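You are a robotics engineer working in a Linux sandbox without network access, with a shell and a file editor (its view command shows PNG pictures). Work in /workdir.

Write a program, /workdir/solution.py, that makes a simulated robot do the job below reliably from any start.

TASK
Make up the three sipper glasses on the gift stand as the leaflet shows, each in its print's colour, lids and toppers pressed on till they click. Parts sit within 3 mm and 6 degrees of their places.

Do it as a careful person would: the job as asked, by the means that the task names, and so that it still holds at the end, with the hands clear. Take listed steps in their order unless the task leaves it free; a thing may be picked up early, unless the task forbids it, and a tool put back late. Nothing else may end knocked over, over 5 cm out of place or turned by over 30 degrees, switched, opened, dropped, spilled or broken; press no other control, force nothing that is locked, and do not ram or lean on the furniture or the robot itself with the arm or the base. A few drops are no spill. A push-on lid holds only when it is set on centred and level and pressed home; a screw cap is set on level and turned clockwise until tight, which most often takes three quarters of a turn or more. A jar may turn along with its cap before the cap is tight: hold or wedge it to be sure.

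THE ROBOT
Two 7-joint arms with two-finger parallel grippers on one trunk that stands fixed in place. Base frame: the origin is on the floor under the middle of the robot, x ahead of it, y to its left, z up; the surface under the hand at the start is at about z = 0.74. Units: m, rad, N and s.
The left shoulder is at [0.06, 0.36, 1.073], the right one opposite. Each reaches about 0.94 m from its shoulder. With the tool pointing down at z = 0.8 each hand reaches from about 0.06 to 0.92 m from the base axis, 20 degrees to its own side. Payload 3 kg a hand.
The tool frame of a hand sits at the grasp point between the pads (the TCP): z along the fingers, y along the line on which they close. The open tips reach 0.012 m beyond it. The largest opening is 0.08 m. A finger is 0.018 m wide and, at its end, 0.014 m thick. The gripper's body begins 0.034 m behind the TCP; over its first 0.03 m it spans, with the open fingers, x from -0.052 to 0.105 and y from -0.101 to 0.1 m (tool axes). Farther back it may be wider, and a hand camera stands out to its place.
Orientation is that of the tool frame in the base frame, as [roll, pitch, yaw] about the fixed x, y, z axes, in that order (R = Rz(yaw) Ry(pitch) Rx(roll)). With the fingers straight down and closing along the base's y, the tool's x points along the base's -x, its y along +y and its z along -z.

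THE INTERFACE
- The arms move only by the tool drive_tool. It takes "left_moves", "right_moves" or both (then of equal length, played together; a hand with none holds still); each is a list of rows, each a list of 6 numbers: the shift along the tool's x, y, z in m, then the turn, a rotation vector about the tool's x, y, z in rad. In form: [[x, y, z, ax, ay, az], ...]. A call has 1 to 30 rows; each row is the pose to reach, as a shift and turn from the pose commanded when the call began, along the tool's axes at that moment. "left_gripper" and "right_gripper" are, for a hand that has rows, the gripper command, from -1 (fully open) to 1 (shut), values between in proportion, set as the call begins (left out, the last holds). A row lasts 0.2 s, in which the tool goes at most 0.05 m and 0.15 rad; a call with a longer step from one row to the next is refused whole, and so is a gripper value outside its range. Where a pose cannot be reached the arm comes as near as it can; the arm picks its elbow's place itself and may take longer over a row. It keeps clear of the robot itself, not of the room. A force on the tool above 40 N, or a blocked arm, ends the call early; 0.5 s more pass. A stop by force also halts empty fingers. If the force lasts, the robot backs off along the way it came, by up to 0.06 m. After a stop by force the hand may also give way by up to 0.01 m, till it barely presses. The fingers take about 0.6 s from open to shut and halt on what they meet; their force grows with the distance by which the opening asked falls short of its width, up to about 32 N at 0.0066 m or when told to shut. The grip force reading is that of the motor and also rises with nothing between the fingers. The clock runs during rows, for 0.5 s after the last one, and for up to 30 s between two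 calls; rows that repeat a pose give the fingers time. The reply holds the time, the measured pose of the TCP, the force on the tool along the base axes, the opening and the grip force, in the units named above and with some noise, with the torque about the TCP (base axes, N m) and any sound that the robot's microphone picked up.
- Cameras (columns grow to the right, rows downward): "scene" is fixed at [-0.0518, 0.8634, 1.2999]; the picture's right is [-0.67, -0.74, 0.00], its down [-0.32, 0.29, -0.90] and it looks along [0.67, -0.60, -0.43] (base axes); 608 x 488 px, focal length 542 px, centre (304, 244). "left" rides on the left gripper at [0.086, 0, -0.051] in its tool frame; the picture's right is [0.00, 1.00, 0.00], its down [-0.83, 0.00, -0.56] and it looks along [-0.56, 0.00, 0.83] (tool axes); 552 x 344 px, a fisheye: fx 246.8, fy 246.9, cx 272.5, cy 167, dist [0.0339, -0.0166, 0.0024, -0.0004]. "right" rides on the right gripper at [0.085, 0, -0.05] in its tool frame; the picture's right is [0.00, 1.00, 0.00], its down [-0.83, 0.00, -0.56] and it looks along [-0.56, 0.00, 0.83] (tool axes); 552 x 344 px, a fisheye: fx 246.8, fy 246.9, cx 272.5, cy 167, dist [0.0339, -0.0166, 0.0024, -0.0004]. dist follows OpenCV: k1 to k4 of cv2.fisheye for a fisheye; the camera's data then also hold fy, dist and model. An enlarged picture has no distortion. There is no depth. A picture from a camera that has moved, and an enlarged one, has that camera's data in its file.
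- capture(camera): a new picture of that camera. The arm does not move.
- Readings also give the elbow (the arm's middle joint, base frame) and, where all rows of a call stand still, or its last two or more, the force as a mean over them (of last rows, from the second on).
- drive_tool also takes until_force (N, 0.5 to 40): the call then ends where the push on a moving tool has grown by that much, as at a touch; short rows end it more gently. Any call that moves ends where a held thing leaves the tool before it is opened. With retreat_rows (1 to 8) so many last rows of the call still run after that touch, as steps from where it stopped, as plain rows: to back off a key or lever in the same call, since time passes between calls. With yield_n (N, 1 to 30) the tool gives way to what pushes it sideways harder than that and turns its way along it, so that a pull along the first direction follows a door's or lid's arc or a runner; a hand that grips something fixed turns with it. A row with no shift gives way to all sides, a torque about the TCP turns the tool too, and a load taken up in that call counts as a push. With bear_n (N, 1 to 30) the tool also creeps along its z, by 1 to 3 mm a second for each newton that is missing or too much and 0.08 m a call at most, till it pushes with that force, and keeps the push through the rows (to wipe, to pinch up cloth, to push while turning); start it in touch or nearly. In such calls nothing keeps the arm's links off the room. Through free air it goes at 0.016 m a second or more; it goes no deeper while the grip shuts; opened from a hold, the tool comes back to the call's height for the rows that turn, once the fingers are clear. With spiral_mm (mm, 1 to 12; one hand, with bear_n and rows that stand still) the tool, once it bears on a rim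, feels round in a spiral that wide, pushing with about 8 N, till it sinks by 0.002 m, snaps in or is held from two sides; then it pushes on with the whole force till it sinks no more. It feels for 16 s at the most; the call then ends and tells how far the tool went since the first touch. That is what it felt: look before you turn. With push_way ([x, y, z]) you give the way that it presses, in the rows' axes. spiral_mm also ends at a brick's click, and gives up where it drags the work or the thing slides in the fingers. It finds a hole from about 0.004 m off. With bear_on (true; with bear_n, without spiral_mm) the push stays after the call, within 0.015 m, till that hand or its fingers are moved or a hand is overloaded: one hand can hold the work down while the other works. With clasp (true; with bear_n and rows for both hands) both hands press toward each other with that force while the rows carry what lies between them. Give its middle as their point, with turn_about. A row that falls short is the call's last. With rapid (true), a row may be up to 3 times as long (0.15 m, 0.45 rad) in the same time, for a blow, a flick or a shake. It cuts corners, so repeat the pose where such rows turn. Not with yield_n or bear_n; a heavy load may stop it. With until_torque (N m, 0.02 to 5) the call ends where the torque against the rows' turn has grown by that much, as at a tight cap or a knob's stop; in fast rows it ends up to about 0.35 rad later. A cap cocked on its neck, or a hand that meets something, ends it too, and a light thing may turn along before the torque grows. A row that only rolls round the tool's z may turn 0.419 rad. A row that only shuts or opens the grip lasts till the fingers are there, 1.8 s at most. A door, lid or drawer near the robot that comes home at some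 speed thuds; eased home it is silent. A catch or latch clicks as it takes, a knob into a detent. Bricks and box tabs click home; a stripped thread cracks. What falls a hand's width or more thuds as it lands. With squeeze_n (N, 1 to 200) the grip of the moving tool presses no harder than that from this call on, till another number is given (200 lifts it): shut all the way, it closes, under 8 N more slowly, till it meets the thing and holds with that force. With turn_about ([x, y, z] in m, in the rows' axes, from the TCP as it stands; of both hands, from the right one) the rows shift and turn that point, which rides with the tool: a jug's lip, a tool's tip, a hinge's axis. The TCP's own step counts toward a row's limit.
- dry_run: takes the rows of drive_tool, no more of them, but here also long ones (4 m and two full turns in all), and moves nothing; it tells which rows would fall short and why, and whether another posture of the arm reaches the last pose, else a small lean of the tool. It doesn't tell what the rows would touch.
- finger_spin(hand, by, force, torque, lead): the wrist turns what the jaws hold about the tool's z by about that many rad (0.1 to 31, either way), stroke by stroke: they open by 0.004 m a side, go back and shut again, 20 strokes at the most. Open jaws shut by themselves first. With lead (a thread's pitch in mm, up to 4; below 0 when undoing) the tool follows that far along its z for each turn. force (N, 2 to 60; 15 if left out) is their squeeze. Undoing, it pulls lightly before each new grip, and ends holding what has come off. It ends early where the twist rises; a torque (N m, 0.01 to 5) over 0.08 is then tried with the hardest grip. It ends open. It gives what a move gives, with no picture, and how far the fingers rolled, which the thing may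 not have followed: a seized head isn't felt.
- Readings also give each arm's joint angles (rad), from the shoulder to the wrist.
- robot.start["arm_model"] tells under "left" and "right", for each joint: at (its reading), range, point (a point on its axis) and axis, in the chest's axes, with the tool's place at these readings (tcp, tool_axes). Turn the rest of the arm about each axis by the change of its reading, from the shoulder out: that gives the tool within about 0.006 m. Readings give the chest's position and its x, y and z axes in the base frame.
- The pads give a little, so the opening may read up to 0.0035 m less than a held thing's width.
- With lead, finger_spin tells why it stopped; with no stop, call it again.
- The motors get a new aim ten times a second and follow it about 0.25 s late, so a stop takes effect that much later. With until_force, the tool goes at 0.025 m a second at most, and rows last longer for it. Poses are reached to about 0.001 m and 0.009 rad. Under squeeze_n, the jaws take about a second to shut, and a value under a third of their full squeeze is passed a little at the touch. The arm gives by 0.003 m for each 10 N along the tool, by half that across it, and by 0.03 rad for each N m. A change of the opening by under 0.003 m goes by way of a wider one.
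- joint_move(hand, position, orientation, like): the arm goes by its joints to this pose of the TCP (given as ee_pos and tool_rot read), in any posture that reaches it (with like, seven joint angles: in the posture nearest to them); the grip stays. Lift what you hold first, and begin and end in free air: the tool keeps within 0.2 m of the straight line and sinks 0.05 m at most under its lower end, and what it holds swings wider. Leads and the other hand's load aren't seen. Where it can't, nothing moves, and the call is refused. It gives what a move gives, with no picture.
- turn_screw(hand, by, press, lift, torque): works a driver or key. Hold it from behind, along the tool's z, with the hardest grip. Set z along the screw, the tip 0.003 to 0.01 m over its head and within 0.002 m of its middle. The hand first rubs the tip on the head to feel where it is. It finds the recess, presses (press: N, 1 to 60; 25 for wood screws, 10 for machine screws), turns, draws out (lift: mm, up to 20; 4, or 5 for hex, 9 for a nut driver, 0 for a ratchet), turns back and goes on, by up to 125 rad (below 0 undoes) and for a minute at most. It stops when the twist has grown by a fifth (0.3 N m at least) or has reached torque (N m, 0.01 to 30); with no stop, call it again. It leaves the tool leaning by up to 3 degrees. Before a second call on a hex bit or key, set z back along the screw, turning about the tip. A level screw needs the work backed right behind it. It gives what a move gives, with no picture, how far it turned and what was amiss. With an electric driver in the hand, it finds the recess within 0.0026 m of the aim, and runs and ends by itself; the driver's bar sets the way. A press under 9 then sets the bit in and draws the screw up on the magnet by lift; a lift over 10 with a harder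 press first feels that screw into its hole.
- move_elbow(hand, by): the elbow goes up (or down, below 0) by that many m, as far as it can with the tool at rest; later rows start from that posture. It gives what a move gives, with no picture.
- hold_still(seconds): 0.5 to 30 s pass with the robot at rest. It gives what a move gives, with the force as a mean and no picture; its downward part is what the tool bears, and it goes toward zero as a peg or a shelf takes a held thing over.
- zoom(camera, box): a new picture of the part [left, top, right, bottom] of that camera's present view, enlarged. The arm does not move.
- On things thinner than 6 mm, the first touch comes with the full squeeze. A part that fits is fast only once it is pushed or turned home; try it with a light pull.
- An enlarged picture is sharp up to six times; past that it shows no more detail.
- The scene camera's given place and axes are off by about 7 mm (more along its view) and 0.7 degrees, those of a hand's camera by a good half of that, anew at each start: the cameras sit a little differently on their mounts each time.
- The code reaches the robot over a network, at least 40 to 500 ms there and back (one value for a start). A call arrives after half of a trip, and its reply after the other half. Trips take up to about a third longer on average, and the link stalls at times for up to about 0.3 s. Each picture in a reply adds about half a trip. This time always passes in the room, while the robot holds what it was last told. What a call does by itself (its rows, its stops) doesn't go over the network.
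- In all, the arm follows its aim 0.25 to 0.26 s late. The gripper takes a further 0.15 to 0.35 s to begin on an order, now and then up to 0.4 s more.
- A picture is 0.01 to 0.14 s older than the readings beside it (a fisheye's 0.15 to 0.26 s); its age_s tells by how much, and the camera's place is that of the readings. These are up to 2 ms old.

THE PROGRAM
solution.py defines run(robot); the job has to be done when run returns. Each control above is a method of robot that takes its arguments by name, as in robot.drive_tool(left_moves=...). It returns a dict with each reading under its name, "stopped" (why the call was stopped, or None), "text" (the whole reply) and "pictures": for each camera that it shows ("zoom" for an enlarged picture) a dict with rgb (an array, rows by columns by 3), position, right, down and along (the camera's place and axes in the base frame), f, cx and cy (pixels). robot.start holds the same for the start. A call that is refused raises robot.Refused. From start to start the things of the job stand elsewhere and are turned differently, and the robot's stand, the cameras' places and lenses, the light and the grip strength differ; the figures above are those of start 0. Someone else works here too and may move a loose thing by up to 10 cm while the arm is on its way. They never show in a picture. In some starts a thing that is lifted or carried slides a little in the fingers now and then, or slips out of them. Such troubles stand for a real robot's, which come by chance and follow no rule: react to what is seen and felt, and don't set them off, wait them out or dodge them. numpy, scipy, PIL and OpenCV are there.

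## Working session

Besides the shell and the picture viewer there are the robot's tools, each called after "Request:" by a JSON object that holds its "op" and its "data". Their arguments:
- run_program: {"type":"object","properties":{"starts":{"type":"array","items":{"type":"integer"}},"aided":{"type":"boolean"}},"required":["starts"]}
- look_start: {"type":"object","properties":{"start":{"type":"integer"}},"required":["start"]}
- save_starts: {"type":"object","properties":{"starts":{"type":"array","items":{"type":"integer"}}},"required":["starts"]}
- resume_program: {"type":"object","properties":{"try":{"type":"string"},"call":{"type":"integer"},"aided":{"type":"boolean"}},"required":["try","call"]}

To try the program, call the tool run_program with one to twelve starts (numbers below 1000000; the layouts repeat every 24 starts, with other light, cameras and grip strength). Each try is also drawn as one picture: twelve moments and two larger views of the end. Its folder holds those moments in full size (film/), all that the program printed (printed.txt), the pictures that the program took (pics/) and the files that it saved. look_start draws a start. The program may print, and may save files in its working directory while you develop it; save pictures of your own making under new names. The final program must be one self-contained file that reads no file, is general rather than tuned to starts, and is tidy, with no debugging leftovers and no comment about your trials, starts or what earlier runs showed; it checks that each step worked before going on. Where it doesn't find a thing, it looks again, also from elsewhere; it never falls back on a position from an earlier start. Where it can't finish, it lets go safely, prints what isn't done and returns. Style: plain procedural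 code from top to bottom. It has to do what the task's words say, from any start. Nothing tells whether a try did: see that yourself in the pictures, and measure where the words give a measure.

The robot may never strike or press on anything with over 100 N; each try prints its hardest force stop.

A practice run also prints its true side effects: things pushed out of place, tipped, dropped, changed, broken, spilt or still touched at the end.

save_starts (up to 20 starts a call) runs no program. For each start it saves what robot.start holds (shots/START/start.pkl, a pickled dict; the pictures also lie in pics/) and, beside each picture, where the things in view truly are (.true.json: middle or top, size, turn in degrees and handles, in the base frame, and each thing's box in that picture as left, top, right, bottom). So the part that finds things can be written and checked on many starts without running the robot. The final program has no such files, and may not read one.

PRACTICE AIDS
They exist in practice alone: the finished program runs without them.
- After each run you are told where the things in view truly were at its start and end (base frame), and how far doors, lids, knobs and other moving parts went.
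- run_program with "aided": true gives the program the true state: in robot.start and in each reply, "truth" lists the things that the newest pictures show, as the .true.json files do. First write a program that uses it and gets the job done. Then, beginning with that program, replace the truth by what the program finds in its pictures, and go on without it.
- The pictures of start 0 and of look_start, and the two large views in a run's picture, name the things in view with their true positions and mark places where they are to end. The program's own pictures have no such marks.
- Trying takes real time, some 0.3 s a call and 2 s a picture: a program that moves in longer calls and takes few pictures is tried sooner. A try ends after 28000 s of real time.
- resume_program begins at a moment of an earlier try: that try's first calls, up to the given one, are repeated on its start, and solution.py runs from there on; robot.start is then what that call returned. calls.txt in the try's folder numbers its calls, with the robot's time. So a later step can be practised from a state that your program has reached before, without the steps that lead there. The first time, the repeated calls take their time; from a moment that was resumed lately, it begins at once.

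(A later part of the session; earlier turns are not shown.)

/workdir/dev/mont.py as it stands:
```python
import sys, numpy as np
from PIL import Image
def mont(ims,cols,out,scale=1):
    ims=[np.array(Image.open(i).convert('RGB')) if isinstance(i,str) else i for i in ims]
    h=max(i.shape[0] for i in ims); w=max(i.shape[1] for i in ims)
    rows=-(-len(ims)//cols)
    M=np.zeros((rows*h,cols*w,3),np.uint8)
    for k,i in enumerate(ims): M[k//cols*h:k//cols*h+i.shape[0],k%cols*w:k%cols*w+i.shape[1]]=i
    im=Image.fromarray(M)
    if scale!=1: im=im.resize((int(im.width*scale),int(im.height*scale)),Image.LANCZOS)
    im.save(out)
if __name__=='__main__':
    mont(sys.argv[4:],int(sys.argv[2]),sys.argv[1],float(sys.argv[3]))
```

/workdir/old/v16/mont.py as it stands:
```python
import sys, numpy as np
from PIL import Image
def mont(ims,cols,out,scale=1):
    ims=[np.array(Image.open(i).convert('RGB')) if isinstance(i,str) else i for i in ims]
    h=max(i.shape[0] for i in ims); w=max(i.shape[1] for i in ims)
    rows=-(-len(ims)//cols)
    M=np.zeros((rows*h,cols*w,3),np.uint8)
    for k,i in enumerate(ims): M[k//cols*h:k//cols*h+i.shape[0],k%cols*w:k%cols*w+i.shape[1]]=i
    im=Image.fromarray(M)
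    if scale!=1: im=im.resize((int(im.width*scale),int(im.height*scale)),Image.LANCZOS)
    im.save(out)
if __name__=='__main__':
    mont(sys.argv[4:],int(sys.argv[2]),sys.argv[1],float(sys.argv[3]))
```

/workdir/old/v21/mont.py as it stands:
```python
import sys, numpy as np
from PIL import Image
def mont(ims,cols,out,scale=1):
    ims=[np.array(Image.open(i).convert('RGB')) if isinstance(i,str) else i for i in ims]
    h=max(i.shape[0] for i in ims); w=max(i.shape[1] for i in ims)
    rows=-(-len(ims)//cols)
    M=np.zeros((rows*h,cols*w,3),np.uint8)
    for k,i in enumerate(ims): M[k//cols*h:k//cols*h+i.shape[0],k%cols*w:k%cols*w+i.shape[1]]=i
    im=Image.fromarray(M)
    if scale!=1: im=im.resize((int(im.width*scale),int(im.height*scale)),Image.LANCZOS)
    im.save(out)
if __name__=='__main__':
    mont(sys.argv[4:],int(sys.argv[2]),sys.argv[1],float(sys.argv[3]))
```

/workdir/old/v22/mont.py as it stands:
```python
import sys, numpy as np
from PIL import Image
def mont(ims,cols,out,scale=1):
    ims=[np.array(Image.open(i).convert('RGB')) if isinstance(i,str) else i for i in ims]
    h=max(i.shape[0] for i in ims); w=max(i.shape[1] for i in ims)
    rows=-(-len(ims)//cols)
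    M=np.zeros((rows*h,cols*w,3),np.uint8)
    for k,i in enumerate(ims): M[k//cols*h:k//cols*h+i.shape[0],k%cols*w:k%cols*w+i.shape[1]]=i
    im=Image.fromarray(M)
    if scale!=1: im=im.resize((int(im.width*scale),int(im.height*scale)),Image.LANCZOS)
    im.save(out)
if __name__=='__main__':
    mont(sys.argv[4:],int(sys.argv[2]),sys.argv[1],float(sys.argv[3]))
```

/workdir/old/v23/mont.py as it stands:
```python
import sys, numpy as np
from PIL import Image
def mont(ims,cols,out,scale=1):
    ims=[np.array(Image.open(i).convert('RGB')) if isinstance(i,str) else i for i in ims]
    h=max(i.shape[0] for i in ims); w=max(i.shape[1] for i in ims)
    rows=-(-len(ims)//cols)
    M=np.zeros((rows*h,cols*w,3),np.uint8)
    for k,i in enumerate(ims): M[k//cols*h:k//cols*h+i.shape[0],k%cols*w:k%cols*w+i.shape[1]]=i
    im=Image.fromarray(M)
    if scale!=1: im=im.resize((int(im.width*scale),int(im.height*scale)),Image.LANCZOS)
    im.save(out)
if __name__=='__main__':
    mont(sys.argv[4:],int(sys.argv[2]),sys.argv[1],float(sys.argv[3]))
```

Request:
{"op": "run_program", "data": {"starts": [20,21,22,23,36,39,38,43]}}

```text
start 20: the program ran to its end; ended at 1022 s after 600 calls; force stops 0; side effects: none; picture: runs/024_start20/film.png
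truly, at the start (base frame, m): gift stand middle [0.665, 0.216, 0.749], turned 4.0 degrees; purple glass boot middle [0.587, 0.384, 0.76], turned 78.0 degrees; sipper glass middle [0.913, 0.514, 0.783], turned -61.0 degrees; purple straw middle [0.736, -0.225, 0.815], turned 0.0 degrees; pink glass boot middle [0.636, 0.085, 0.751], turned 3.0 degrees; sipper glass middle [0.54, 0.515, 0.792], turned -131.0 degrees; pink straw middle [0.556, -0.225, 0.815], turned 0.0 degrees; yellow glass boot middle [0.464, 0.251, 0.751], turned -32.0 degrees; sipper glass middle [0.698, 0.458, 0.792], turned -98.0 degrees; yellow straw middle [0.646, -0.225, 0.815], turned 0.0 degrees; purple sipper lid middle [0.521, 0.006, 0.749], turned -173.0 degrees; purple straw topper middle [0.795, -0.247, 0.749], turned -22.0 degrees; pink sipper lid middle [0.769, -0.083, 0.758], turned 35.0 degrees; pink straw topper middle [0.644, -0.177, 0.758], turned 116.0 degrees; yellow sipper lid middle [0.514, -0.307, 0.749], turned -132.0 degrees; yellow straw topper middle [0.647, -0.082, 0.758], turned -31.0 degrees
truly, at the end (base frame, m): gift stand middle [0.665, 0.216, 0.749], turned 4.0 degrees; purple glass boot middle [0.582, 0.21, 0.763], turned -12.0 degrees; sipper glass middle [0.581, 0.21, 0.798], turned -91.0 degrees; purple straw middle [0.58, 0.21, 0.826], turned 20.0 degrees; pink glass boot middle [0.666, 0.216, 0.763], turned 22.0 degrees; sipper glass middle [0.666, 0.216, 0.798], turned -156.0 degrees; pink straw middle [0.666, 0.217, 0.826], turned 35.0 degrees; yellow glass boot middle [0.747, 0.221, 0.763], turned -43.0 degrees; sipper glass middle [0.746, 0.221, 0.798], turned -124.0 degrees; yellow straw middle [0.746, 0.221, 0.826], turned 19.0 degrees; purple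 sipper lid middle [0.581, 0.21, 0.843], turned -153.0 degrees; purple straw topper middle [0.581, 0.21, 0.891], turned 65.0 degrees; pink sipper lid middle [0.666, 0.216, 0.843], turned 41.0 degrees; pink straw topper middle [0.666, 0.216, 0.891], turned -115.0 degrees; yellow sipper lid middle [0.746, 0.221, 0.843], turned 178.0 degrees; yellow straw topper middle [0.746, 0.221, 0.891], turned -55.0 degrees

start 21: the program ran to its end; ended at 1034 s after 755 calls; force stops 0; side effects: none; picture: runs/024_start21/film.png
truly, at the start (base frame, m): gift stand middle [0.606, 0.203, 0.749], turned -104.0 degrees; purple glass boot middle [0.74, 0.256, 0.751], turned -147.0 degrees; sipper glass middle [0.403, 0.41, 0.765], turned 98.0 degrees; purple straw middle [0.686, -0.175, 0.815], turned 0.0 degrees; pink glass boot middle [0.476, 0.544, 0.76], turned 51.0 degrees; sipper glass middle [0.465, 0.252, 0.783], turned 0.0 degrees; pink straw middle [0.506, -0.175, 0.815], turned 0.0 degrees; yellow glass boot middle [0.742, 0.448, 0.76], turned 61.0 degrees; sipper glass middle [0.585, 0.557, 0.792], turned -5.0 degrees; yellow straw middle [0.596, -0.175, 0.815], turned 0.0 degrees; purple sipper lid middle [0.49, -0.296, 0.749], turned -112.0 degrees; purple straw topper middle [0.561, -0.14, 0.758], turned -23.0 degrees; pink sipper lid middle [0.823, -0.215, 0.749], turned 161.0 degrees; pink straw topper middle [0.65, -0.193, 0.758], turned 103.0 degrees; yellow sipper lid middle [0.735, -0.006, 0.757], turned 164.0 degrees; yellow straw topper middle [0.769, -0.291, 0.749], turned -13.0 degrees
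truly, at the end (base frame, m): gift stand middle [0.606, 0.203, 0.749], turned -104.0 degrees; purple glass boot middle [0.625, 0.282, 0.763], turned -147.0 degrees; sipper glass middle [0.624, 0.282, 0.798], turned 137.0 degrees; purple straw middle [0.623, 0.282, 0.826], turned 16.0 degrees; pink glass boot middle [0.606, 0.203, 0.763], turned -8.0 degrees; sipper glass middle [0.606, 0.203, 0.798], turned -44.0 degrees; pink straw middle [0.606, 0.202, 0.826], turned 32.0 degrees; yellow glass boot middle [0.587, 0.123, 0.763], turned 28.0 degrees; sipper glass middle [0.587, 0.124, 0.798], turned -79.0 degrees; yellow straw middle [0.588, 0.124, 0.826], turned 15.0 degrees; purple sipper lid middle [0.624, 0.282, 0.843], turned -63.0 degrees; purple straw topper middle [0.624, 0.282, 0.891], turned 16.0 degrees; pink sipper lid middle [0.606, 0.203, 0.843], turned 145.0 degrees; pink straw topper middle [0.606, 0.205, 0.891], turned -163.0 degrees; yellow sipper lid middle [0.587, 0.124, 0.843], turned 160.0 degrees; yellow straw topper middle [0.588, 0.124, 0.891], turned 16.0 degrees

start 22: the program ran to its end; ended at 1175 s after 652 calls; force stops 0; side effects: none; picture: runs/024_start22/film.png
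truly, at the start (base frame, m): gift stand middle [0.643, 0.244, 0.749], turned 11.0 degrees; purple glass boot middle [0.534, 0.369, 0.76], turned 68.0 degrees; sipper glass middle [0.649, 0.414, 0.792], turned -9.0 degrees; purple straw middle [0.679, -0.211, 0.815], turned -2.0 degrees; pink glass boot middle [0.525, 0.604, 0.751], turned 8.0 degrees; sipper glass middle [0.514, 0.463, 0.792], turned 118.0 degrees; pink straw middle [0.499, -0.204, 0.815], turned -2.0 degrees; yellow glass boot middle [0.417, 0.5, 0.751], turned 48.0 degrees; sipper glass middle [0.854, 0.528, 0.783], turned 122.0 degrees; yellow straw middle [0.589, -0.208, 0.815], turned -2.0 degrees; purple sipper lid middle [0.738, 0.043, 0.749], turned 108.0 degrees; purple straw topper middle [0.639, -0.14, 0.758], turned -167.0 degrees; pink sipper lid middle [0.452, 0.237, 0.749], turned -139.0 degrees; pink straw topper middle [0.819, -0.071, 0.749], turned -93.0 degrees; yellow sipper lid middle [0.582, 0.091, 0.749], turned 86.0 degrees; yellow straw topper middle [0.549, -0.148, 0.758], turned -134.0 degrees
truly, at the end (base frame, m): gift stand middle [0.643, 0.244, 0.749], turned 11.0 degrees; purple glass boot middle [0.563, 0.228, 0.763], turned 168.0 degrees; sipper glass middle [0.562, 0.229, 0.798], turned -28.0 degrees; purple straw middle [0.562, 0.229, 0.826], turned 37.0 degrees; pink glass boot middle [0.643, 0.243, 0.763], turned -57.0 degrees; sipper glass middle [0.643, 0.244, 0.798], turned 99.0 degrees; pink straw middle [0.643, 0.245, 0.826], turned 40.0 degrees; yellow glass boot middle [0.725, 0.259, 0.763], turned 29.0 degrees; sipper glass middle [0.725, 0.259, 0.798], turned 104.0 degrees; yellow straw middle [0.726, 0.259, 0.826], turned 37.0 degrees; purple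 sipper lid middle [0.562, 0.229, 0.843], turned 92.0 degrees; purple straw topper middle [0.562, 0.229, 0.891], turned -109.0 degrees; pink sipper lid middle [0.643, 0.244, 0.843], turned -140.0 degrees; pink straw topper middle [0.644, 0.244, 0.891], turned -108.0 degrees; yellow sipper lid middle [0.725, 0.259, 0.843], turned 97.0 degrees; yellow straw topper middle [0.726, 0.259, 0.891], turned -108.0 degrees

start 23: the program ran to its end; ended at 1174 s after 722 calls; force stops 0; side effects: none; picture: runs/024_start23/film.png
truly, at the start (base frame, m): gift stand middle [0.573, 0.116, 0.749], turned -93.0 degrees; purple glass boot middle [0.515, 0.382, 0.76], turned -107.0 degrees; sipper glass middle [0.676, 0.439, 0.792], turned 54.0 degrees; purple straw middle [0.669, -0.229, 0.815], turned 1.0 degrees; pink glass boot middle [0.407, 0.277, 0.751], turned 2.0 degrees; sipper glass middle [0.723, 0.277, 0.783], turned -114.0 degrees; pink straw middle [0.489, -0.231, 0.815], turned 1.0 degrees; yellow glass boot middle [0.55, 0.52, 0.757], turned 146.0 degrees; sipper glass middle [0.701, 0.103, 0.783], turned -67.0 degrees; yellow straw middle [0.579, -0.23, 0.815], turned 1.0 degrees; purple sipper lid middle [0.39, -0.172, 0.749], turned -112.0 degrees; purple straw topper middle [0.514, -0.187, 0.758], turned -53.0 degrees; pink sipper lid middle [0.468, 0.185, 0.749], turned -93.0 degrees; pink straw topper middle [0.695, -0.301, 0.749], turned 56.0 degrees; yellow sipper lid middle [0.705, 0.024, 0.749], turned 93.0 degrees; yellow straw topper middle [0.372, 0.143, 0.749], turned -131.0 degrees
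truly, at the end (base frame, m): gift stand middle [0.573, 0.116, 0.749], turned -93.0 degrees; purple glass boot middle [0.576, 0.198, 0.763], turned -127.0 degrees; sipper glass middle [0.576, 0.197, 0.798], turned 35.0 degrees; purple straw middle [0.576, 0.196, 0.826], turned 44.0 degrees; pink glass boot middle [0.573, 0.117, 0.763], turned -17.0 degrees; sipper glass middle [0.573, 0.117, 0.798], turned -147.0 degrees; pink straw middle [0.573, 0.117, 0.826], turned 26.0 degrees; yellow glass boot middle [0.568, 0.034, 0.763], turned 23.0 degrees; sipper glass middle [0.567, 0.034, 0.798], turned -86.0 degrees; yellow straw middle [0.568, 0.034, 0.826], turned 27.0 degrees; purple sipper lid middle [0.576, 0.197, 0.843], turned -93.0 degrees; purple straw topper middle [0.576, 0.196, 0.891], turned 28.0 degrees; pink sipper lid middle [0.573, 0.117, 0.843], turned -126.0 degrees; pink straw topper middle [0.573, 0.117, 0.891], turned -153.0 degrees; yellow sipper lid middle [0.567, 0.034, 0.843], turned -11.0 degrees; yellow straw topper middle [0.568, 0.034, 0.891], turned -93.0 degrees

start 36: the program ran to its end; ended at 1670 s after 933 calls; force stops 0; side effects: none; picture: runs/024_start36/film.png
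truly, at the start (base frame, m): gift stand middle [0.78, 0.156, 0.749], turned 178.0 degrees; purple glass boot middle [0.858, 0.599, 0.751], turned -160.0 degrees; sipper glass middle [0.832, 0.318, 0.783], turned -88.0 degrees; purple straw middle [0.786, -0.175, 0.815], turned 0.0 degrees; pink glass boot middle [0.716, 0.503, 0.76], turned 170.0 degrees; sipper glass middle [0.584, 0.643, 0.765], turned 10.0 degrees; pink straw middle [0.606, -0.175, 0.815], turned 0.0 degrees; yellow glass boot middle [0.589, 0.231, 0.751], turned -97.0 degrees; sipper glass middle [0.624, 0.448, 0.792], turned -179.0 degrees; yellow straw middle [0.696, -0.175, 0.815], turned 0.0 degrees; purple sipper lid middle [0.624, -0.084, 0.758], turned 119.0 degrees; purple straw topper middle [0.779, -0.054, 0.758], turned 56.0 degrees; pink sipper lid middle [0.528, -0.057, 0.749], turned -91.0 degrees; pink straw topper middle [0.817, 0.042, 0.749], turned 106.0 degrees; yellow sipper lid middle [0.842, -0.192, 0.755], turned 9.0 degrees; yellow straw topper middle [0.592, -0.245, 0.749], turned -94.0 degrees
truly, at the end (base frame, m): gift stand middle [0.78, 0.156, 0.749], turned 178.0 degrees; purple glass boot middle [0.863, 0.154, 0.763], turned 165.0 degrees; sipper glass middle [0.863, 0.154, 0.798], turned 1.0 degrees; purple straw middle [0.862, 0.154, 0.826], turned -65.0 degrees; pink glass boot middle [0.779, 0.156, 0.763], turned 159.0 degrees; sipper glass middle [0.778, 0.156, 0.798], turned -162.0 degrees; pink straw middle [0.778, 0.156, 0.826], turned 28.0 degrees; yellow glass boot middle [0.697, 0.159, 0.763], turned -99.0 degrees; sipper glass middle [0.696, 0.159, 0.798], turned 150.0 degrees; yellow straw middle [0.696, 0.158, 0.826], turned 13.0 degrees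; purple sipper lid middle [0.863, 0.154, 0.843], turned 169.0 degrees; purple straw topper middle [0.863, 0.154, 0.891], turned 58.0 degrees; pink sipper lid middle [0.778, 0.156, 0.843], turned -78.0 degrees; pink straw topper middle [0.778, 0.156, 0.891], turned 178.0 degrees; yellow sipper lid middle [0.696, 0.159, 0.843], turned 50.0 degrees; yellow straw topper middle [0.696, 0.159, 0.891], turned -122.0 degrees

start 39: the program ran to its end; ended at 1646 s after 1193 calls; force stops 0; side effects: none; picture: runs/024_start39/film.png
truly, at the start (base frame, m): gift stand middle [0.661, 0.069, 0.749], turned -88.0 degrees; purple glass boot middle [0.524, 0.474, 0.756], turned 160.0 degrees; sipper glass middle [0.743, 0.513, 0.783], turned -20.0 degrees; purple straw middle [0.736, -0.275, 0.815], turned 0.0 degrees; pink glass boot middle [0.778, 0.326, 0.76], turned 36.0 degrees; sipper glass middle [0.634, 0.511, 0.783], turned 159.0 degrees; pink straw middle [0.556, -0.275, 0.815], turned 0.0 degrees; yellow glass boot middle [0.53, 0.158, 0.751], turned -35.0 degrees; sipper glass middle [0.503, 0.049, 0.783], turned 82.0 degrees; yellow straw middle [0.646, -0.275, 0.815], turned 0.0 degrees; purple sipper lid middle [0.582, -0.409, 0.749], turned -18.0 degrees; purple straw topper middle [0.795, -0.178, 0.749], turned -18.0 degrees; pink sipper lid middle [0.476, -0.205, 0.749], turned -100.0 degrees; pink straw topper middle [0.772, 0.016, 0.749], turned -54.0 degrees; yellow sipper lid middle [0.917, -0.213, 0.749], turned -74.0 degrees; yellow straw topper middle [0.719, -0.092, 0.758], turned -47.0 degrees
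truly, at the end (base frame, m): gift stand middle [0.661, 0.069, 0.749], turned -88.0 degrees; purple glass boot middle [0.659, 0.152, 0.763], turned 165.0 degrees; sipper glass middle [0.659, 0.153, 0.798], turned -50.0 degrees; purple straw middle [0.659, 0.154, 0.826], turned -168.0 degrees; pink glass boot middle [0.66, 0.07, 0.763], turned 25.0 degrees; sipper glass middle [0.661, 0.069, 0.798], turned 116.0 degrees; pink straw middle [0.662, 0.069, 0.826], turned 16.0 degrees; yellow glass boot middle [0.663, -0.012, 0.763], turned -34.0 degrees; sipper glass middle [0.663, -0.012, 0.798], turned 83.0 degrees; yellow straw middle [0.663, -0.013, 0.826], turned 16.0 degrees; purple sipper lid middle [0.659, 0.153, 0.843], turned 178.0 degrees; purple straw topper middle [0.659, 0.154, 0.891], turned -29.0 degrees; pink sipper lid middle [0.661, 0.069, 0.843], turned -56.0 degrees; pink straw topper middle [0.661, 0.069, 0.891], turned 91.0 degrees; yellow sipper lid middle [0.663, -0.012, 0.843], turned -73.0 degrees; yellow straw topper middle [0.663, -0.013, 0.891], turned -149.0 degrees

start 38: the program ran to its end; ended at 1282 s after 654 calls; force stops 0; side effects: none; picture: runs/024_start38/film.png
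truly, at the start (base frame, m): gift stand middle [0.541, 0.093, 0.749], turned 103.0 degrees; purple glass boot middle [0.591, 0.295, 0.76], turned 173.0 degrees; sipper glass middle [0.698, 0.427, 0.792], turned -52.0 degrees; purple straw middle [0.736, -0.275, 0.815], turned 0.0 degrees; pink glass boot middle [0.863, 0.329, 0.751], turned 43.0 degrees; sipper glass middle [0.539, 0.536, 0.765], turned 179.0 degrees; pink straw middle [0.556, -0.275, 0.815], turned 0.0 degrees; yellow glass boot middle [0.743, 0.14, 0.751], turned 7.0 degrees; sipper glass middle [0.682, 0.285, 0.792], turned 102.0 degrees; yellow straw middle [0.646, -0.275, 0.815], turned 0.0 degrees; purple sipper lid middle [0.79, -0.2, 0.755], turned -100.0 degrees; purple straw topper middle [0.496, -0.129, 0.749], turned 154.0 degrees; pink sipper lid middle [0.619, -0.194, 0.758], turned 50.0 degrees; pink straw topper middle [0.871, -0.326, 0.749], turned 0.0 degrees; yellow sipper lid middle [0.724, -0.081, 0.755], turned -57.0 degrees; yellow straw topper middle [0.548, -0.144, 0.758], turned -90.0 degrees
truly, at the end (base frame, m): gift stand middle [0.541, 0.093, 0.749], turned 103.0 degrees; purple glass boot middle [0.559, 0.014, 0.763], turned 171.0 degrees; sipper glass middle [0.559, 0.014, 0.798], turned -98.0 degrees; purple straw middle [0.736, -0.275, 0.815], turned 0.0 degrees; pink glass boot middle [0.541, 0.094, 0.763], turned 42.0 degrees; sipper glass middle [0.673, 0.017, 0.783], turned 138.0 degrees; pink straw middle [0.556, -0.275, 0.815], turned 0.0 degrees; yellow glass boot middle [0.522, 0.173, 0.763], turned 0.0 degrees; sipper glass middle [0.682, 0.285, 0.792], turned 102.0 degrees; yellow straw middle [0.646, -0.275, 0.815], turned 0.0 degrees; purple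 sipper lid middle [0.79, -0.2, 0.755], turned -100.0 degrees; purple straw topper middle [0.496, -0.129, 0.749], turned 154.0 degrees; pink sipper lid middle [0.619, -0.194, 0.758], turned 50.0 degrees; pink straw topper middle [0.871, -0.326, 0.749], turned 0.0 degrees; yellow sipper lid middle [0.724, -0.081, 0.755], turned -57.0 degrees; yellow straw topper middle [0.548, -0.144, 0.758], turned -90.0 degrees
Not done: the pink glass is not in its place.
Not done: the yellow glass is not in its place.
Not done: the purple lid is not in its place.
Not done: the pink lid is not in its place.
Not done: the yellow lid is not in its place.
Not done: the purple straw is not in its place.
Not done: the pink straw is not in its place.
Not done: the yellow straw is not in its place.
Not done: the purple topper is not in its place.
Not done: the pink topper is not in its place.
Not done: the yellow topper is not in its place.

start 43: the program ran to its end; ended at 1128 s after 738 calls; force stops 0; side effects: none; picture: runs/024_start43/film.png
truly, at the start (base frame, m): gift stand middle [0.733, 0.116, 0.749], turned -88.0 degrees; purple glass boot middle [0.847, 0.475, 0.757], turned -76.0 degrees; sipper glass middle [0.798, 0.39, 0.792], turned -96.0 degrees; purple straw middle [0.786, -0.225, 0.815], turned 0.0 degrees; pink glass boot middle [0.847, 0.058, 0.751], turned 179.0 degrees; sipper glass middle [0.58, 0.581, 0.765], turned 172.0 degrees; pink straw middle [0.606, -0.225, 0.815], turned 0.0 degrees; yellow glass boot middle [0.763, 0.567, 0.751], turned -92.0 degrees; sipper glass middle [0.604, 0.325, 0.792], turned -81.0 degrees; yellow straw middle [0.696, -0.225, 0.815], turned 0.0 degrees; purple sipper lid middle [0.646, -0.327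, 0.749], turned 113.0 degrees; purple straw topper middle [0.824, 0.196, 0.749], turned 16.0 degrees; pink sipper lid middle [0.571, 0.05, 0.749], turned -47.0 degrees; pink straw topper middle [0.532, -0.256, 0.749], turned 58.0 degrees; yellow sipper lid middle [0.575, 0.141, 0.749], turned 127.0 degrees; yellow straw topper middle [0.669, -0.168, 0.758], turned -86.0 degrees
truly, at the end (base frame, m): gift stand middle [0.733, 0.116, 0.749], turned -88.0 degrees; purple glass boot middle [0.73, 0.199, 0.763], turned -74.0 degrees; sipper glass middle [0.73, 0.198, 0.798], turned -110.0 degrees; purple straw middle [0.73, 0.198, 0.826], turned 17.0 degrees; pink glass boot middle [0.733, 0.117, 0.763], turned -104.0 degrees; sipper glass middle [0.733, 0.116, 0.798], turned -160.0 degrees; pink straw middle [0.733, 0.116, 0.826], turned 17.0 degrees; yellow glass boot middle [0.737, 0.035, 0.763], turned -135.0 degrees; sipper glass middle [0.737, 0.035, 0.798], turned -109.0 degrees; yellow straw middle [0.737, 0.036, 0.826], turned 17.0 degrees; purple sipper lid middle [0.73, 0.198, 0.843], turned 41.0 degrees; purple straw topper middle [0.73, 0.198, 0.891], turned 152.0 degrees; pink sipper lid middle [0.733, 0.116, 0.843], turned -37.0 degrees; pink straw topper middle [0.733, 0.116, 0.891], turned 152.0 degrees; yellow sipper lid middle [0.737, 0.035, 0.843], turned 117.0 degrees; yellow straw topper middle [0.737, 0.036, 0.891], turned -148.0 degrees
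```

```bash
cd /workdir; cat /tmp/fuzz1.txt | cut -c1-400; echo; W=190 ./an 024 38 50
```

```text
ok   201 L1 24s sv6 !aside glasspi  
ok   204 L4 19s sv3 !aside bootpu  
FAIL 212 L12 13s sv4 bootpu t0 l-16/0>-23/0 R0|glasspi t90 l85/29>-65/-60|topperpu t0 r-22/0>-17/0 R0|slip topperpu [0.91 0.22] 72|topperpu t72 NONE[0.91 0.22]|topperpu t72 NONE[0.91 0.22]|topperpu t72 NONE[0.91 0.22]  
ok   214 L14 12s sv2 !hit lidpu box 0 while strawpu  
ok   218 L18 16s sv2 slide bootye|!aside strawpu  
FAIL 223 L3 32s sv10 strawpu* t0 NONE[ 0.84 -0.23]|lidpi t0 NONE[ 0.89 -0.26]|strawpu* t0 NONE[ 0.84 -0.23]|lidpi t0 NONE[ 0.89 -0.26]|lidpi t0 NONE[ 0.89 -0.26]|strawpu* t0 NONE[ 0.84 -0.23]|lidpi t0 NONE[ 0.89 -0.26]|strawpu* t0 NONE[ 0.84 -0.23]|lidpi t0 NONE[ 0.89 -0.26]  
ok   228 L8 16s sv2 !aside lidpu  
ok   229 L9 17s sv2 !aside strawpu  
FAIL 235 L15 26s sv5 strawpu* t0 r-117/-50>-13/40 R90 8s|slip lidye [ 0.66 -0.12] 180|lidye t180 r-100/-29>-58/50 R100|lidye t90 l-41/41>-135/-29 R19|strawpu t90 r-13/40>79/-49|slip strawpi [0.77 0.05] 90|strawpi t90 NONE[0.77 0.05]|strawpi t90 NONE[0.77 0.05]|strawpi t90 NONE[0.77 0.05]  
ok   241 L1 11s sv3 slide glasspi|!aside lidye  
FAIL 245 L5 14s sv4 slip strawpi [0.47 0.18] 90|strawpi t90 NONE[0.47 0.18]|strawpi t90 NONE[0.47 0.18]|strawpi t90 NONE[0.47 0.18]  
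ok   246 L6 12s sv2 slide topperye|!aside topperye  
ok   247 L7 14s sv2 !aside bootye  
ok   251 L11 14s sv3 slide strawpi|!aside strawpi  
FAIL 253 L13 20s sv3 moved bootpu [0.53 0.32]|slip glasspi [0.7  0.32] 0|moved lidpu [ 0.8  -0.22]|slip strawpu [ 0.69 -0.09] 90|strawpu t90 l35/0>-114/0 R90|strawpu t90 l62/0>62/0 R90|strawpu t89 l62/0>62/0 R90|strawpu t90 l62/0>62/0 R90|strawpu t90 l62/0>62/0 R90|strawpu t90 l62/0>62/0 R90|strawpu t90 l62/0>62/0 R90|strawpu t90 l62/0>62/0 R90  
ok   254 L14 12s sv2 !aside glassye  
ok   257 L17 13s sv2 !aside lidpi  
ok   260 L0 14s sv3 slide bootpu|!aside strawpi  
ok   261 L1 17s sv4 !aside strawpu|!aside strawpu  
ok   262 L2 14s sv2 slide bootpi|!aside glassye  
ok   264 L4 15s sv2 !aside bootye|slide glasspi  
ok   266 L6 13s sv2 !aside bootye  
FAIL 268 L8 34s sv1 strawye* t0 r100/-49>81/39 R90|strawpu t0 r-21/0>-17/0 R0h|strawye t90 l-14/0>-14/0 R90|strawye t90 l-14/0>-14/0 R90|strawye t90 l-14/0>-14/0 R90|strawye t90 l-14/0>-14/0 R90|strawye t90 l-14/0>-14/0 R90|strawye t90 l-14/0>-14/0 R90|strawye t90 l-14/0>-14/0 R90|strawye t90 l-14/0>-14/0 R90|strawye t90 l-14/0>-14/0 R90  
ok   269 L9 18s sv5 slide topperpu|!aside topperpu|slide topperpu  
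ok   270 L10 20s sv2 !aside glasspu|slide strawpi  
FAIL 275 L15 17s sv4 slide bootpi|slip strawpi [0.74 0.05] 90|strawpi t90 NONE[0.74 0.05]|strawpi t90 NONE[0.74 0.05]|strawpi t90 NONE[0.74 0.05]  
ok   281 L1 20s sv5 !aside lidpi  
ok   283 L3 20s sv4 !aside strawye|slide strawye  
FAIL 286 L6 20s sv6 lidpu t0 NONE[ 0.53 -0.35]|!aside lidpi|slip strawpi [0.69 0.07] 90|strawpi t90 NONE[0.69 0.07]|strawpi t90 NONE[0.69 0.07]|strawpi t90 NONE[0.69 0.07]  
ok   289 L9 17s sv3 !aside bootpi|slide lidpu|slide lidye  
FAIL 290 L10 28s sv9 90 l-37/-30>-50/59 R0|slip glasspu [0.68 0.24] 90|glasspu t90 l-9/30>-116/-59|moved glasspi [0.65 0.35]|strawye* t0 l-47/-50>-10/39 R90|slip strawye [0.7  0.15] 90|strawpu* t0 l0/-49>81/40 R90|strawye* t90 NONE[0.7  0.15]|strawye* t90 NONE[0.7  0.15]|strawye* t90 NONE[0.7  0.15]|strawye* t90 NONE[0.7  0.15]|strawpu t90 l81/39>-120/-50|strawye t90 NONE[0.7  0.15]|strawye t90 NO
ok   296 L16 18s sv3 !aside lidpu  
ok   298 L18 22s sv4 !aside lidpi|slide strawpu  
good 91 of 100

90 mount left True [-0.4 -0.2 -0.9] [-0.09 -0.33 -0.02] n 8 res [0.1 1.6 2.7] pur boot sc62 tilt0.7 at [0.592 0.295 0.76 ] [0.59 0.3 0.76]
130 mount right True [-5. -7. -4.1] [ 0.48 -0.26 0.4 ] n 8 res [0.2 0.8 1.2] pin lid sc57 tilt2.6 at [ 0.62 -0.194 0.757] [ 0.63 -0.19 0.76]
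182 !! no view
182 !! examine left - glass sc59 tilt90.4 at [0.54 0.536 0.764] moved 10.9 d003
373 !! no view
419 !! PUSH glass pink False 0.0 [ 0.4 0.4 16.1] 
421 !! grip pin glass sc48 tilt0.5 at [0.541 0.094 0.813] shift [ 8.4 -0.3 4.4] turn 0.7 d029
428 !! PUSH glass pink False 0.0 [ 0.7 0.9 -6.3] 
430 !! grip pin glass sc43 tilt9.9 at [0.533 0.088 0.83 ] shift [-10.7 0.2 5.1] turn 9.8 d031
435 !! grip pin glass sc39 tilt6.5 at [0.547 0.097 0.827] shift [ 1.4 0.2 -7.7] turn 6.6 d033
441 !! grip pin glass sc56 tilt0.5 at [0.543 0.095 0.815] shift [ 7.7 -0.2 3.7] turn 0.8 d037
446 !! PUSH glass pink False 0.0 [-0.7 0.1 7. ] 
449 !! grip pin glass sc39 tilt6.1 at [0.534 0.089 0.829] shift [-10.9 0.4 4.7] turn 6.0 d039
452 !! grip pin glass sc43 tilt6.1 at [0.548 0.099 0.826] shift [ 3.4 -0.3 -8.7] turn 5.9 d041
458 !! grip pin glass sc57 tilt0.5 at [0.543 0.095 0.815] shift [ 6.9 -0.1 3.6] turn 0.6 d045
463 !! PUSH glass pink False 0.0 [-1.2 0.5 8.7] 
466 !! grip pin glass sc38 tilt2.8 at [0.536 0.089 0.828] shift [-9.2 0.3 3.4] turn 2.8 d047
469 !! grip pin glass sc48 tilt2.3 at [0.545 0.097 0.817] shift [ 7.7 0.6 -2.1] turn 2.4 d049
472 !! grip pin glass sc43 tilt14.7 at [0.533 0.088 0.831] shift [-13. -0.2 4.3] turn 14.4 d051
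476 !! grip pin glass sc47 tilt16.9 at [0.552 0.1 0.824] shift [ 8.1 0. -9.8] turn 17.1 d053
476 !! put aside glass pink holds True
487 ! set down glass pink True tilt 0 [ 0.3 1.6 -1. ]
526 !! stock [ 0.446 1.136 -0.582 0.582] missing [] s-:59 gye:81 gpi:0 lpu:64/20 lpi:71 lye:76/20 spu:69 spi:50 sye:59 tpu:54 tpi:51 tye:52
570 !! no job glass pink
648 !! stock [ 0.446 1.136 -0.586 0.582] missing [] s-:59 gye:81 lpu:62/20 lpi:72 lye:78/20 spu:73 spi:55 sye:58 tpu:55 tpi:54 tye:58 gpi:57/179
656 !! no job glass pink
738 !! stock [ 0.446 1.136 -0.582 0.582] missing [] s-:59 gye:81 lpu:64/20 lpi:73 lye:80/20 spu:68 spi:55 sye:59 tpu:55 tpi:54 tye:57 gpi:60/179
746 !! no job glass pink
830 !! stock [ 0.446 1.136 -0.586 0.582] missing [] s-:59 gye:81 lpu:62/20 lpi:73 lye:78/20 spu:69 spi:54 sye:61 tpu:56 tpi:53 tye:59 gpi:58/179
837 !! no job glass pink
920 !! stock [ 0.446 1.136 -0.586 0.582] missing [] s-:59 gye:81 lpu:65/20 lpi:74 lye:80/20 spu:67 spi:56 sye:58 tpu:55 tpi:53 tye:59 gpi:59/179
928 !! no job glass pink
1005 !! stock [ 0.446 1.136 -0.586 0.582] missing [] s-:59 gye:81 lpu:62/20 lpi:73 lye:81/20 spu:72 spi:56 sye:59 tpu:55 tpi:52 tye:58 gpi:56/179
1013 !! no job glass pink
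1096 !! stock [ 0.446 1.136 -0.586 0.582] missing [] s-:59 gye:81 lpu:62/20 lpi:73 lye:80/20 spu:70 spi:52 sye:60 tpu:55 tpi:53 tye:58 gpi:61/179
1103 !! no job glass pink
1184 !! stock [ 0.446 1.136 -0.586 0.582] missing [] s-:59 gye:81 lpu:62/19 lpi:72 lye:79/20 spu:72 spi:57 sye:60 tpu:55 tpi:54 tye:58 gpi:54/179
1192 !! no job glass pink
1274 !! stock [ 0.446 1.136 -0.586 0.582] missing [] s-:59 gye:81 lpu:64/20 lpi:73 lye:80/20 spu:72 spi:57 sye:61 tpu:55 tpi:53 tye:59 gpi:59/179
1282 ! END 4 pics 179 dry 69 elbow 2 jm 37 MB 464
```

```bash
cd /workdir; for s in 20 21 22 23 36 39 43; do echo "== $s"; W=150 ./an 024 $s 40 | grep -v '^[0-9]* mount'; done
```

```text
== 20
514 !! PUSH glass yellow False 0.0 [ 0.8 1. 13.7] 
1022 ! END 15 pics 108 dry 91 elbow 3 jm 21 MB 340
== 21
137 !! no view
193 !! no view
367 !! no view
401 ! set down glass purple True tilt 0 [0.3 0.2 0.4]
594 !! PUSH lid purple False 0.0 [-0. -0.8 5.1] 
652 !! PUSH lid pink False 0.0 [0.1 0.4 5.3] 
1034 ! END 15 pics 112 dry 229 elbow 4 jm 22 MB 343
== 22
631 !! pick failed lid pink left 3/0 > -16/0 glass pink gap 0.0642 off [-0.6 -0.2 14.4] held [-0.7 0. 21.9]
675 !! stock [ 0.398 1.088 -0.51 0.682] missing [] s-:71 lpi:70 lye:71 spu:57 spi:54 sye:51 tpu:57 tpi:51 tye:58
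1175 ! END 15 pics 119 dry 120 elbow 2 jm 23 MB 398
== 23
138 ! elbow drive_tool right [-0.0007 -0.4863 1.3698] [ 0.8 -0.6 -0.5 2.6 -0.3 1.2 -1.4] [0.4243 -0.2719 1.0785]
228 !! examine left None d004
228 !! no job boot purple
269 !! stock [ 0.346 1.036 -0.554 0.634] missing [] gpu:78 gpi:86 gye:82 s-:70 lpu:69 lpi:63 lye:71 bpu:54 bpi:55 bye:61/13 spu:58 spi:61 sye:57 tpu:6
718 !! drive: stopped in row 8 left hand: the held thing left the tool; the commanded pose is now the measured one 
720 !! move failed left [ 0.551 -0.012 0.876] [ 0.594 -0.002 0.876] gap 0.0 
720 !! put aside lid yellow holds False
761 !! stock [ 0.346 1.036 -0.554 0.634] missing [] s-:66 lye:74 spu:59 spi:62 sye:56 tpu:60/10 tpi:55 tye:53
1103 !! PUSH topper pink False 0.0 [ 0.2 0.2 10.7] 
1174 ! END 15 pics 132 dry 150 elbow 3 jm 25 MB 429
== 36
232 !! no view
455 !! drive: stopped in row 9 left hand: the held thing left the tool; the commanded pose is now the measured one 
458 !! move failed left [0.86 0.112 0.872] [0.854 0.146 0.871] gap 0.0 
458 !! put aside glass purple holds False
557 !! examine left None d020
599 !! examine left - glass sc34 tilt113.8 at [0.816 0.213 0.782] moved 8.8 d021
599 !! stock [ 0.49 1.18 -0.506 0.682] missing [] s-:52 gye:88 gpi:62/90 lpu:66 lpi:73 lye:51/18 spu:61 spi:52 sye:50 tpu:49 tpi:57 tye:49 gpu:34/113
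678 !! grip pur glass sc70 tilt3.1 at [0.894 0.19 0.858] shift [-3. 0.2 -0.5] turn 3.2 d023
705 !! no view
763 ! set down glass pink True tilt 90 [0.3 0.1 0. ]
1130 ! set down straw purple True tilt 90 [ 0.4 -1. -3.6]
1461 !! PUSH topper purple False 0.0 [ 1.7 -1.6 9.9] 
1536 ! set down topper pink True tilt 0 [-1.3 -0.3 1. ]
1670 ! END 15 pics 136 dry 313 elbow 2 jm 27 MB 459
== 39
214 !! examine left None d003
274 !! examine left - glass sc64 tilt0.2 at [0.503 0.048 0.783] moved 18.7 d006
582 !! PUSH glass yellow False 0.0 [-1.6 0.4 14.3] 
650 !! PUSH lid purple False 0.0 [1.1 1.2 2.6] 
653 !! grip pur lid sc67 tilt4.6 at [0.657 0.151 0.856] shift [ 0.1 0.3 -0.2] turn 4.2 d044
669 !! PUSH lid purple False 1.0 [1.1 2.2 2.5] 
672 !! grip pur lid sc71 tilt4.8 at [0.657 0.151 0.856] shift [-0.5 0.1 0.2] turn 4.9 d048
753 !! no view
753 !! no view
753 !! examine right pur straw sc64 tilt4.3 at [ 0.746 -0.273 0.795] moved 22.7 d059
797 !! pick failed straw purple right 97/-50 > -46/40 rest90 gap 0.019 off [ 5.4 1.6 43.3] held [75.8 0. 64.6]
844 !! stock [ 0.442 1.132 -0.574 0.582] missing [] s-:66 lye:68 spu:49 spi:50 sye:53 tpu:46 tpi:47 tye:50
877 !! no view
877 !! no view
877 !! examine right pur straw sc65 tilt3.8 at [ 0.745 -0.274 0.798] moved 20.7 d060
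920 !! pick failed straw purple right -98/-40 > -46/50 rest90 gap 0.019 off [ 3.6 0.6 41.2] held [62.6 0. 74.5]
969 !! stock [ 0.442 1.132 -0.57 0.582] missing [] s-:66 lye:68 spu:52 spi:53 sye:53 tpu:46 tpi:49 tye:49
995 !! no view
995 !! no view
995 !! examine right pur straw sc64 tilt3.7 at [ 0.744 -0.273 0.799] moved 19.7 d061
1040 !! pick failed straw purple right -118/-41 > -46/50 rest90 gap 0.0192 off [ 0.3 2.1 35.8] held [60.9 0. 68.6]
1090 !! stock [ 0.442 1.132 -0.57 0.582] missing [] s-:66 lye:68 spu:54 spi:51 sye:52 tpu:46 tpi:48 tye:49
1118 !! no view
1187 ! set down straw purple True tilt 90 [ 0.2 0.3 -3.4]
1315 !! sits False pur straw sc54 tilt4.2 at [0.654 0.152 0.827] off [-4.5 0.4 -0.3]
1646 ! END 15 pics 166 dry 476 elbow 7 jm 32 MB 409
== 43
130 !! no view
184 !! no view
239 ! set down boot purple True tilt 0 [0.3 0.2 1.5]
444 !! no view
498 ! set down glass pink True tilt 90 [-0.3 0.5 1. ]
566 ! elbow drive_tool left [0.1525 0.1135 1.2659] [ 1.5 0.8 -1.3 1.8 -0.3 0.7 1.5] [0.7263 0.1122 1.0795]
657 ! set down lid purple True tilt 0 [-0. 0.2 -0. ]
1128 ! END 15 pics 118 dry 183 elbow 4 jm 24 MB 340
```

```bash
cd /workdir; sed -n '/PICK (.glass., .pink/,/put aside/p' runs/024_start38/log.txt | cut -c1-170 | head -60; cd runs/024_start38; python3 ../../dev/mont.py /tmp/m.jpg 4 0.7 d025* d027* d029* d031* d033* d035* d037* d039*
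```

```text
 724  373 PICK ('glass', 'pink') 
 733  373 !! no view
 754  384   examine left pin glass sc53 tilt89.1 at [0.54  0.539 0.763] moved 3.7 d024
 788  403   picked ('glass', 'pink') left -111/30 > -102/-60 ('boot', 'pink') gap 0.0497 off [ 0.7  0.8 -0.5] held [24.5  0.  13.8]
 811  410   grip pin glass sc49 tilt1.0 at [0.507 0.121 0.853] shift [ 0.9 -0.5 -0.5] turn 1.0 d025
 811  410   support pin boot sc69 tilt0.2 at [0.541 0.094 0.763] shift [-0.4  0.3 -0. ] d026
 824  414   grip pin glass sc42 tilt1.2 at [0.54  0.094 0.823] shift [ 0.3  0.2 -0.6] turn 1.2 d027
 824  414   support pin boot sc57 tilt0.1 at [0.541 0.094 0.763] shift [ 0.   0.2 -0. ] d028
 837  419 !! PUSH ('glass', 'pink') False 0.0 [ 0.4  0.4 16.1] 
 847  421 !! grip pin glass sc48 tilt0.5 at [0.541 0.094 0.813] shift [ 8.4 -0.3  4.4] turn 0.7 d029
 847  421   support pin boot sc45 tilt0.2 at [0.541 0.094 0.763] shift [ 0.1 -0.   0.1] d030
 859  428 !! PUSH ('glass', 'pink') False 0.0 [ 0.7  0.9 -6.3] 
 868  430 !! grip pin glass sc43 tilt9.9 at [0.533 0.088 0.83 ] shift [-10.7   0.2   5.1] turn 9.8 d031
 868  430   support pin boot sc56 tilt0.5 at [0.541 0.094 0.763] shift [ 0.1 -0.1 -0.2] d032
 882  435 !! grip pin glass sc39 tilt6.5 at [0.547 0.097 0.827] shift [ 1.4  0.2 -7.7] turn 6.6 d033
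 882  435   support pin boot sc48 tilt1.0 at [0.541 0.094 0.763] shift [0.1 0.1 0.1] d034
 893  438   grip pin glass sc49 tilt0.7 at [0.506 0.12  0.854] shift [ 0.3  0.2 -0.2] turn 0.7 d035
 894  438   support pin boot sc69 tilt0.2 at [0.542 0.094 0.763] shift [0.9 0.4 0.1] d036
 905  441 !! grip pin glass sc56 tilt0.5 at [0.543 0.095 0.815] shift [ 7.7 -0.2  3.7] turn 0.8 d037
 905  441   support pin boot sc45 tilt0.5 at [0.542 0.094 0.763] shift [-0.2 -0.2 -0. ] d038
 918  446 !! PUSH ('glass', 'pink') False 0.0 [-0.7  0.1  7. ] 
 928  449 !! grip pin glass sc39 tilt6.1 at [0.534 0.089 0.829] shift [-10.9   0.4   4.7] turn 6.0 d039
 929  449   support pin boot sc62 tilt0.4 at [0.542 0.094 0.763] shift [-0.1 -0.  -0. ] d040
 937  452 !! grip pin glass sc43 tilt6.1 at [0.548 0.099 0.826] shift [ 3.4 -0.3 -8.7] turn 5.9 d041
 937  452   support pin boot sc49 tilt0.1 at [0.542 0.094 0.763] shift [0.2 0.3 0. ] d042
 948  455   grip pin glass sc43 tilt1.3 at [0.507 0.12  0.853] shift [-0.4 -0.1  0.7] turn 1.2 d043
 949  455   support pin boot sc68 tilt0.2 at [0.542 0.094 0.762] shift [-0.1 -0.1 -0.8] d044
 959  458 !! grip pin glass sc57 tilt0.5 at [0.543 0.095 0.815] shift [ 6.9 -0.1  3.6] turn 0.6 d045
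 959  458   support pin boot sc40 tilt1.5 at [0.541 0.094 0.763] shift [-0.3 -0.2  0.1] d046
 977  463 !! PUSH ('glass', 'pink') False 0.0 [-1.2  0.5  8.7] 
 987  466 !! grip pin glass sc38 tilt2.8 at [0.536 0.089 0.828] shift [-9.2  0.3  3.4] turn 2.8 d047
 987  466   support pin boot sc49 tilt1.4 at [0.542 0.094 0.763] shift [0.2 0.3 0.2] d048
 997  469 !! grip pin glass sc48 tilt2.3 at [0.545 0.097 0.817] shift [ 7.7  0.6 -2.1] turn 2.4 d049
 997  469   support pin boot sc39 tilt1.6 at [0.541 0.094 0.762] shift [-0.4 -0.5 -0.4] d050
1007  472 !! grip pin glass sc43 tilt14.7 at [0.533 0.088 0.831] shift [-13.   -0.2   4.3] turn 14.4 d051
1007  472   support pin boot sc45 tilt1.2 at [0.542 0.094 0.763] shift [0.3 0.2 0.2] d052
1020  476 !! grip pin glass sc47 tilt16.9 at [0.552 0.1   0.824] shift [ 8.1  0.  -9.8] turn 17.1 d053
1020  476   support pin boot sc57 tilt0.5 at [0.541 0.094 0.762] shift [-0.1 -0.1 -0.4] d054
1020  476 !! put aside ('glass', 'pink') holds True
1170  551 PICK ('glass', 'pink') 
1194  562   examine left pin glass sc54 tilt179.6 at [0.673 0.017 0.782] moved 6.2 d057
1203  570 !! no job ('glass', 'pink')
1365  648   examine left - glass sc57 tilt179.9 at [0.674 0.017 0.782] moved 2.9 d058
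1365  648    marks [ 0.  3. 54.]
1365  648    marks [ 0.  3. 50.]
1365  648 !! stock [ 0.446  1.136 -0.586  0.582] missing [] s-:59 gye:81 lpu:62/20 lpi:72 lye:78/20 spu:73 spi:55 sye:58 tpu:55 tpi:54 tye:58 gpi:57/179
1380  656 PICK ('glass', 'pink') 
1380  656 !! no job ('glass', 'pink')
1542  738   examine left - glass sc60 tilt179.7 at [0.674 0.017 0.782] moved 4.8 d059
1542  738    marks [ 0.  1. 63.]
1543  738    marks [ 0.  4. 43.]
1543  738 !! stock [ 0.446  1.136 -0.582  0.582] missing [] s-:59 gye:81 lpu:64/20 lpi:73 lye:80/20 spu:68 spi:55 sye:59 tpu:55 tpi:54 tye:57 gpi:60/179
1553  746 PICK ('glass', 'pink') 
1553  746 !! no job ('glass', 'pink')
1693  830   examine left - glass sc58 tilt179.4 at [0.673 0.017 0.783] moved 3.6 d060
1693  830    marks [ 0.  6. 52.]
1693  830    marks [ 0.  9. 59.]
1693  830 !! stock [ 0.446  1.136 -0.586  0.582] missing [] s-:59 gye:81 lpu:62/20 lpi:73 lye:78/20 spu:69 spi:54 sye:61 tpu:56 tpi:53 tye:59 gpi:58/179
1703  837 PICK ('glass', 'pink') 
1703  837 !! no job ('glass', 'pink')
```

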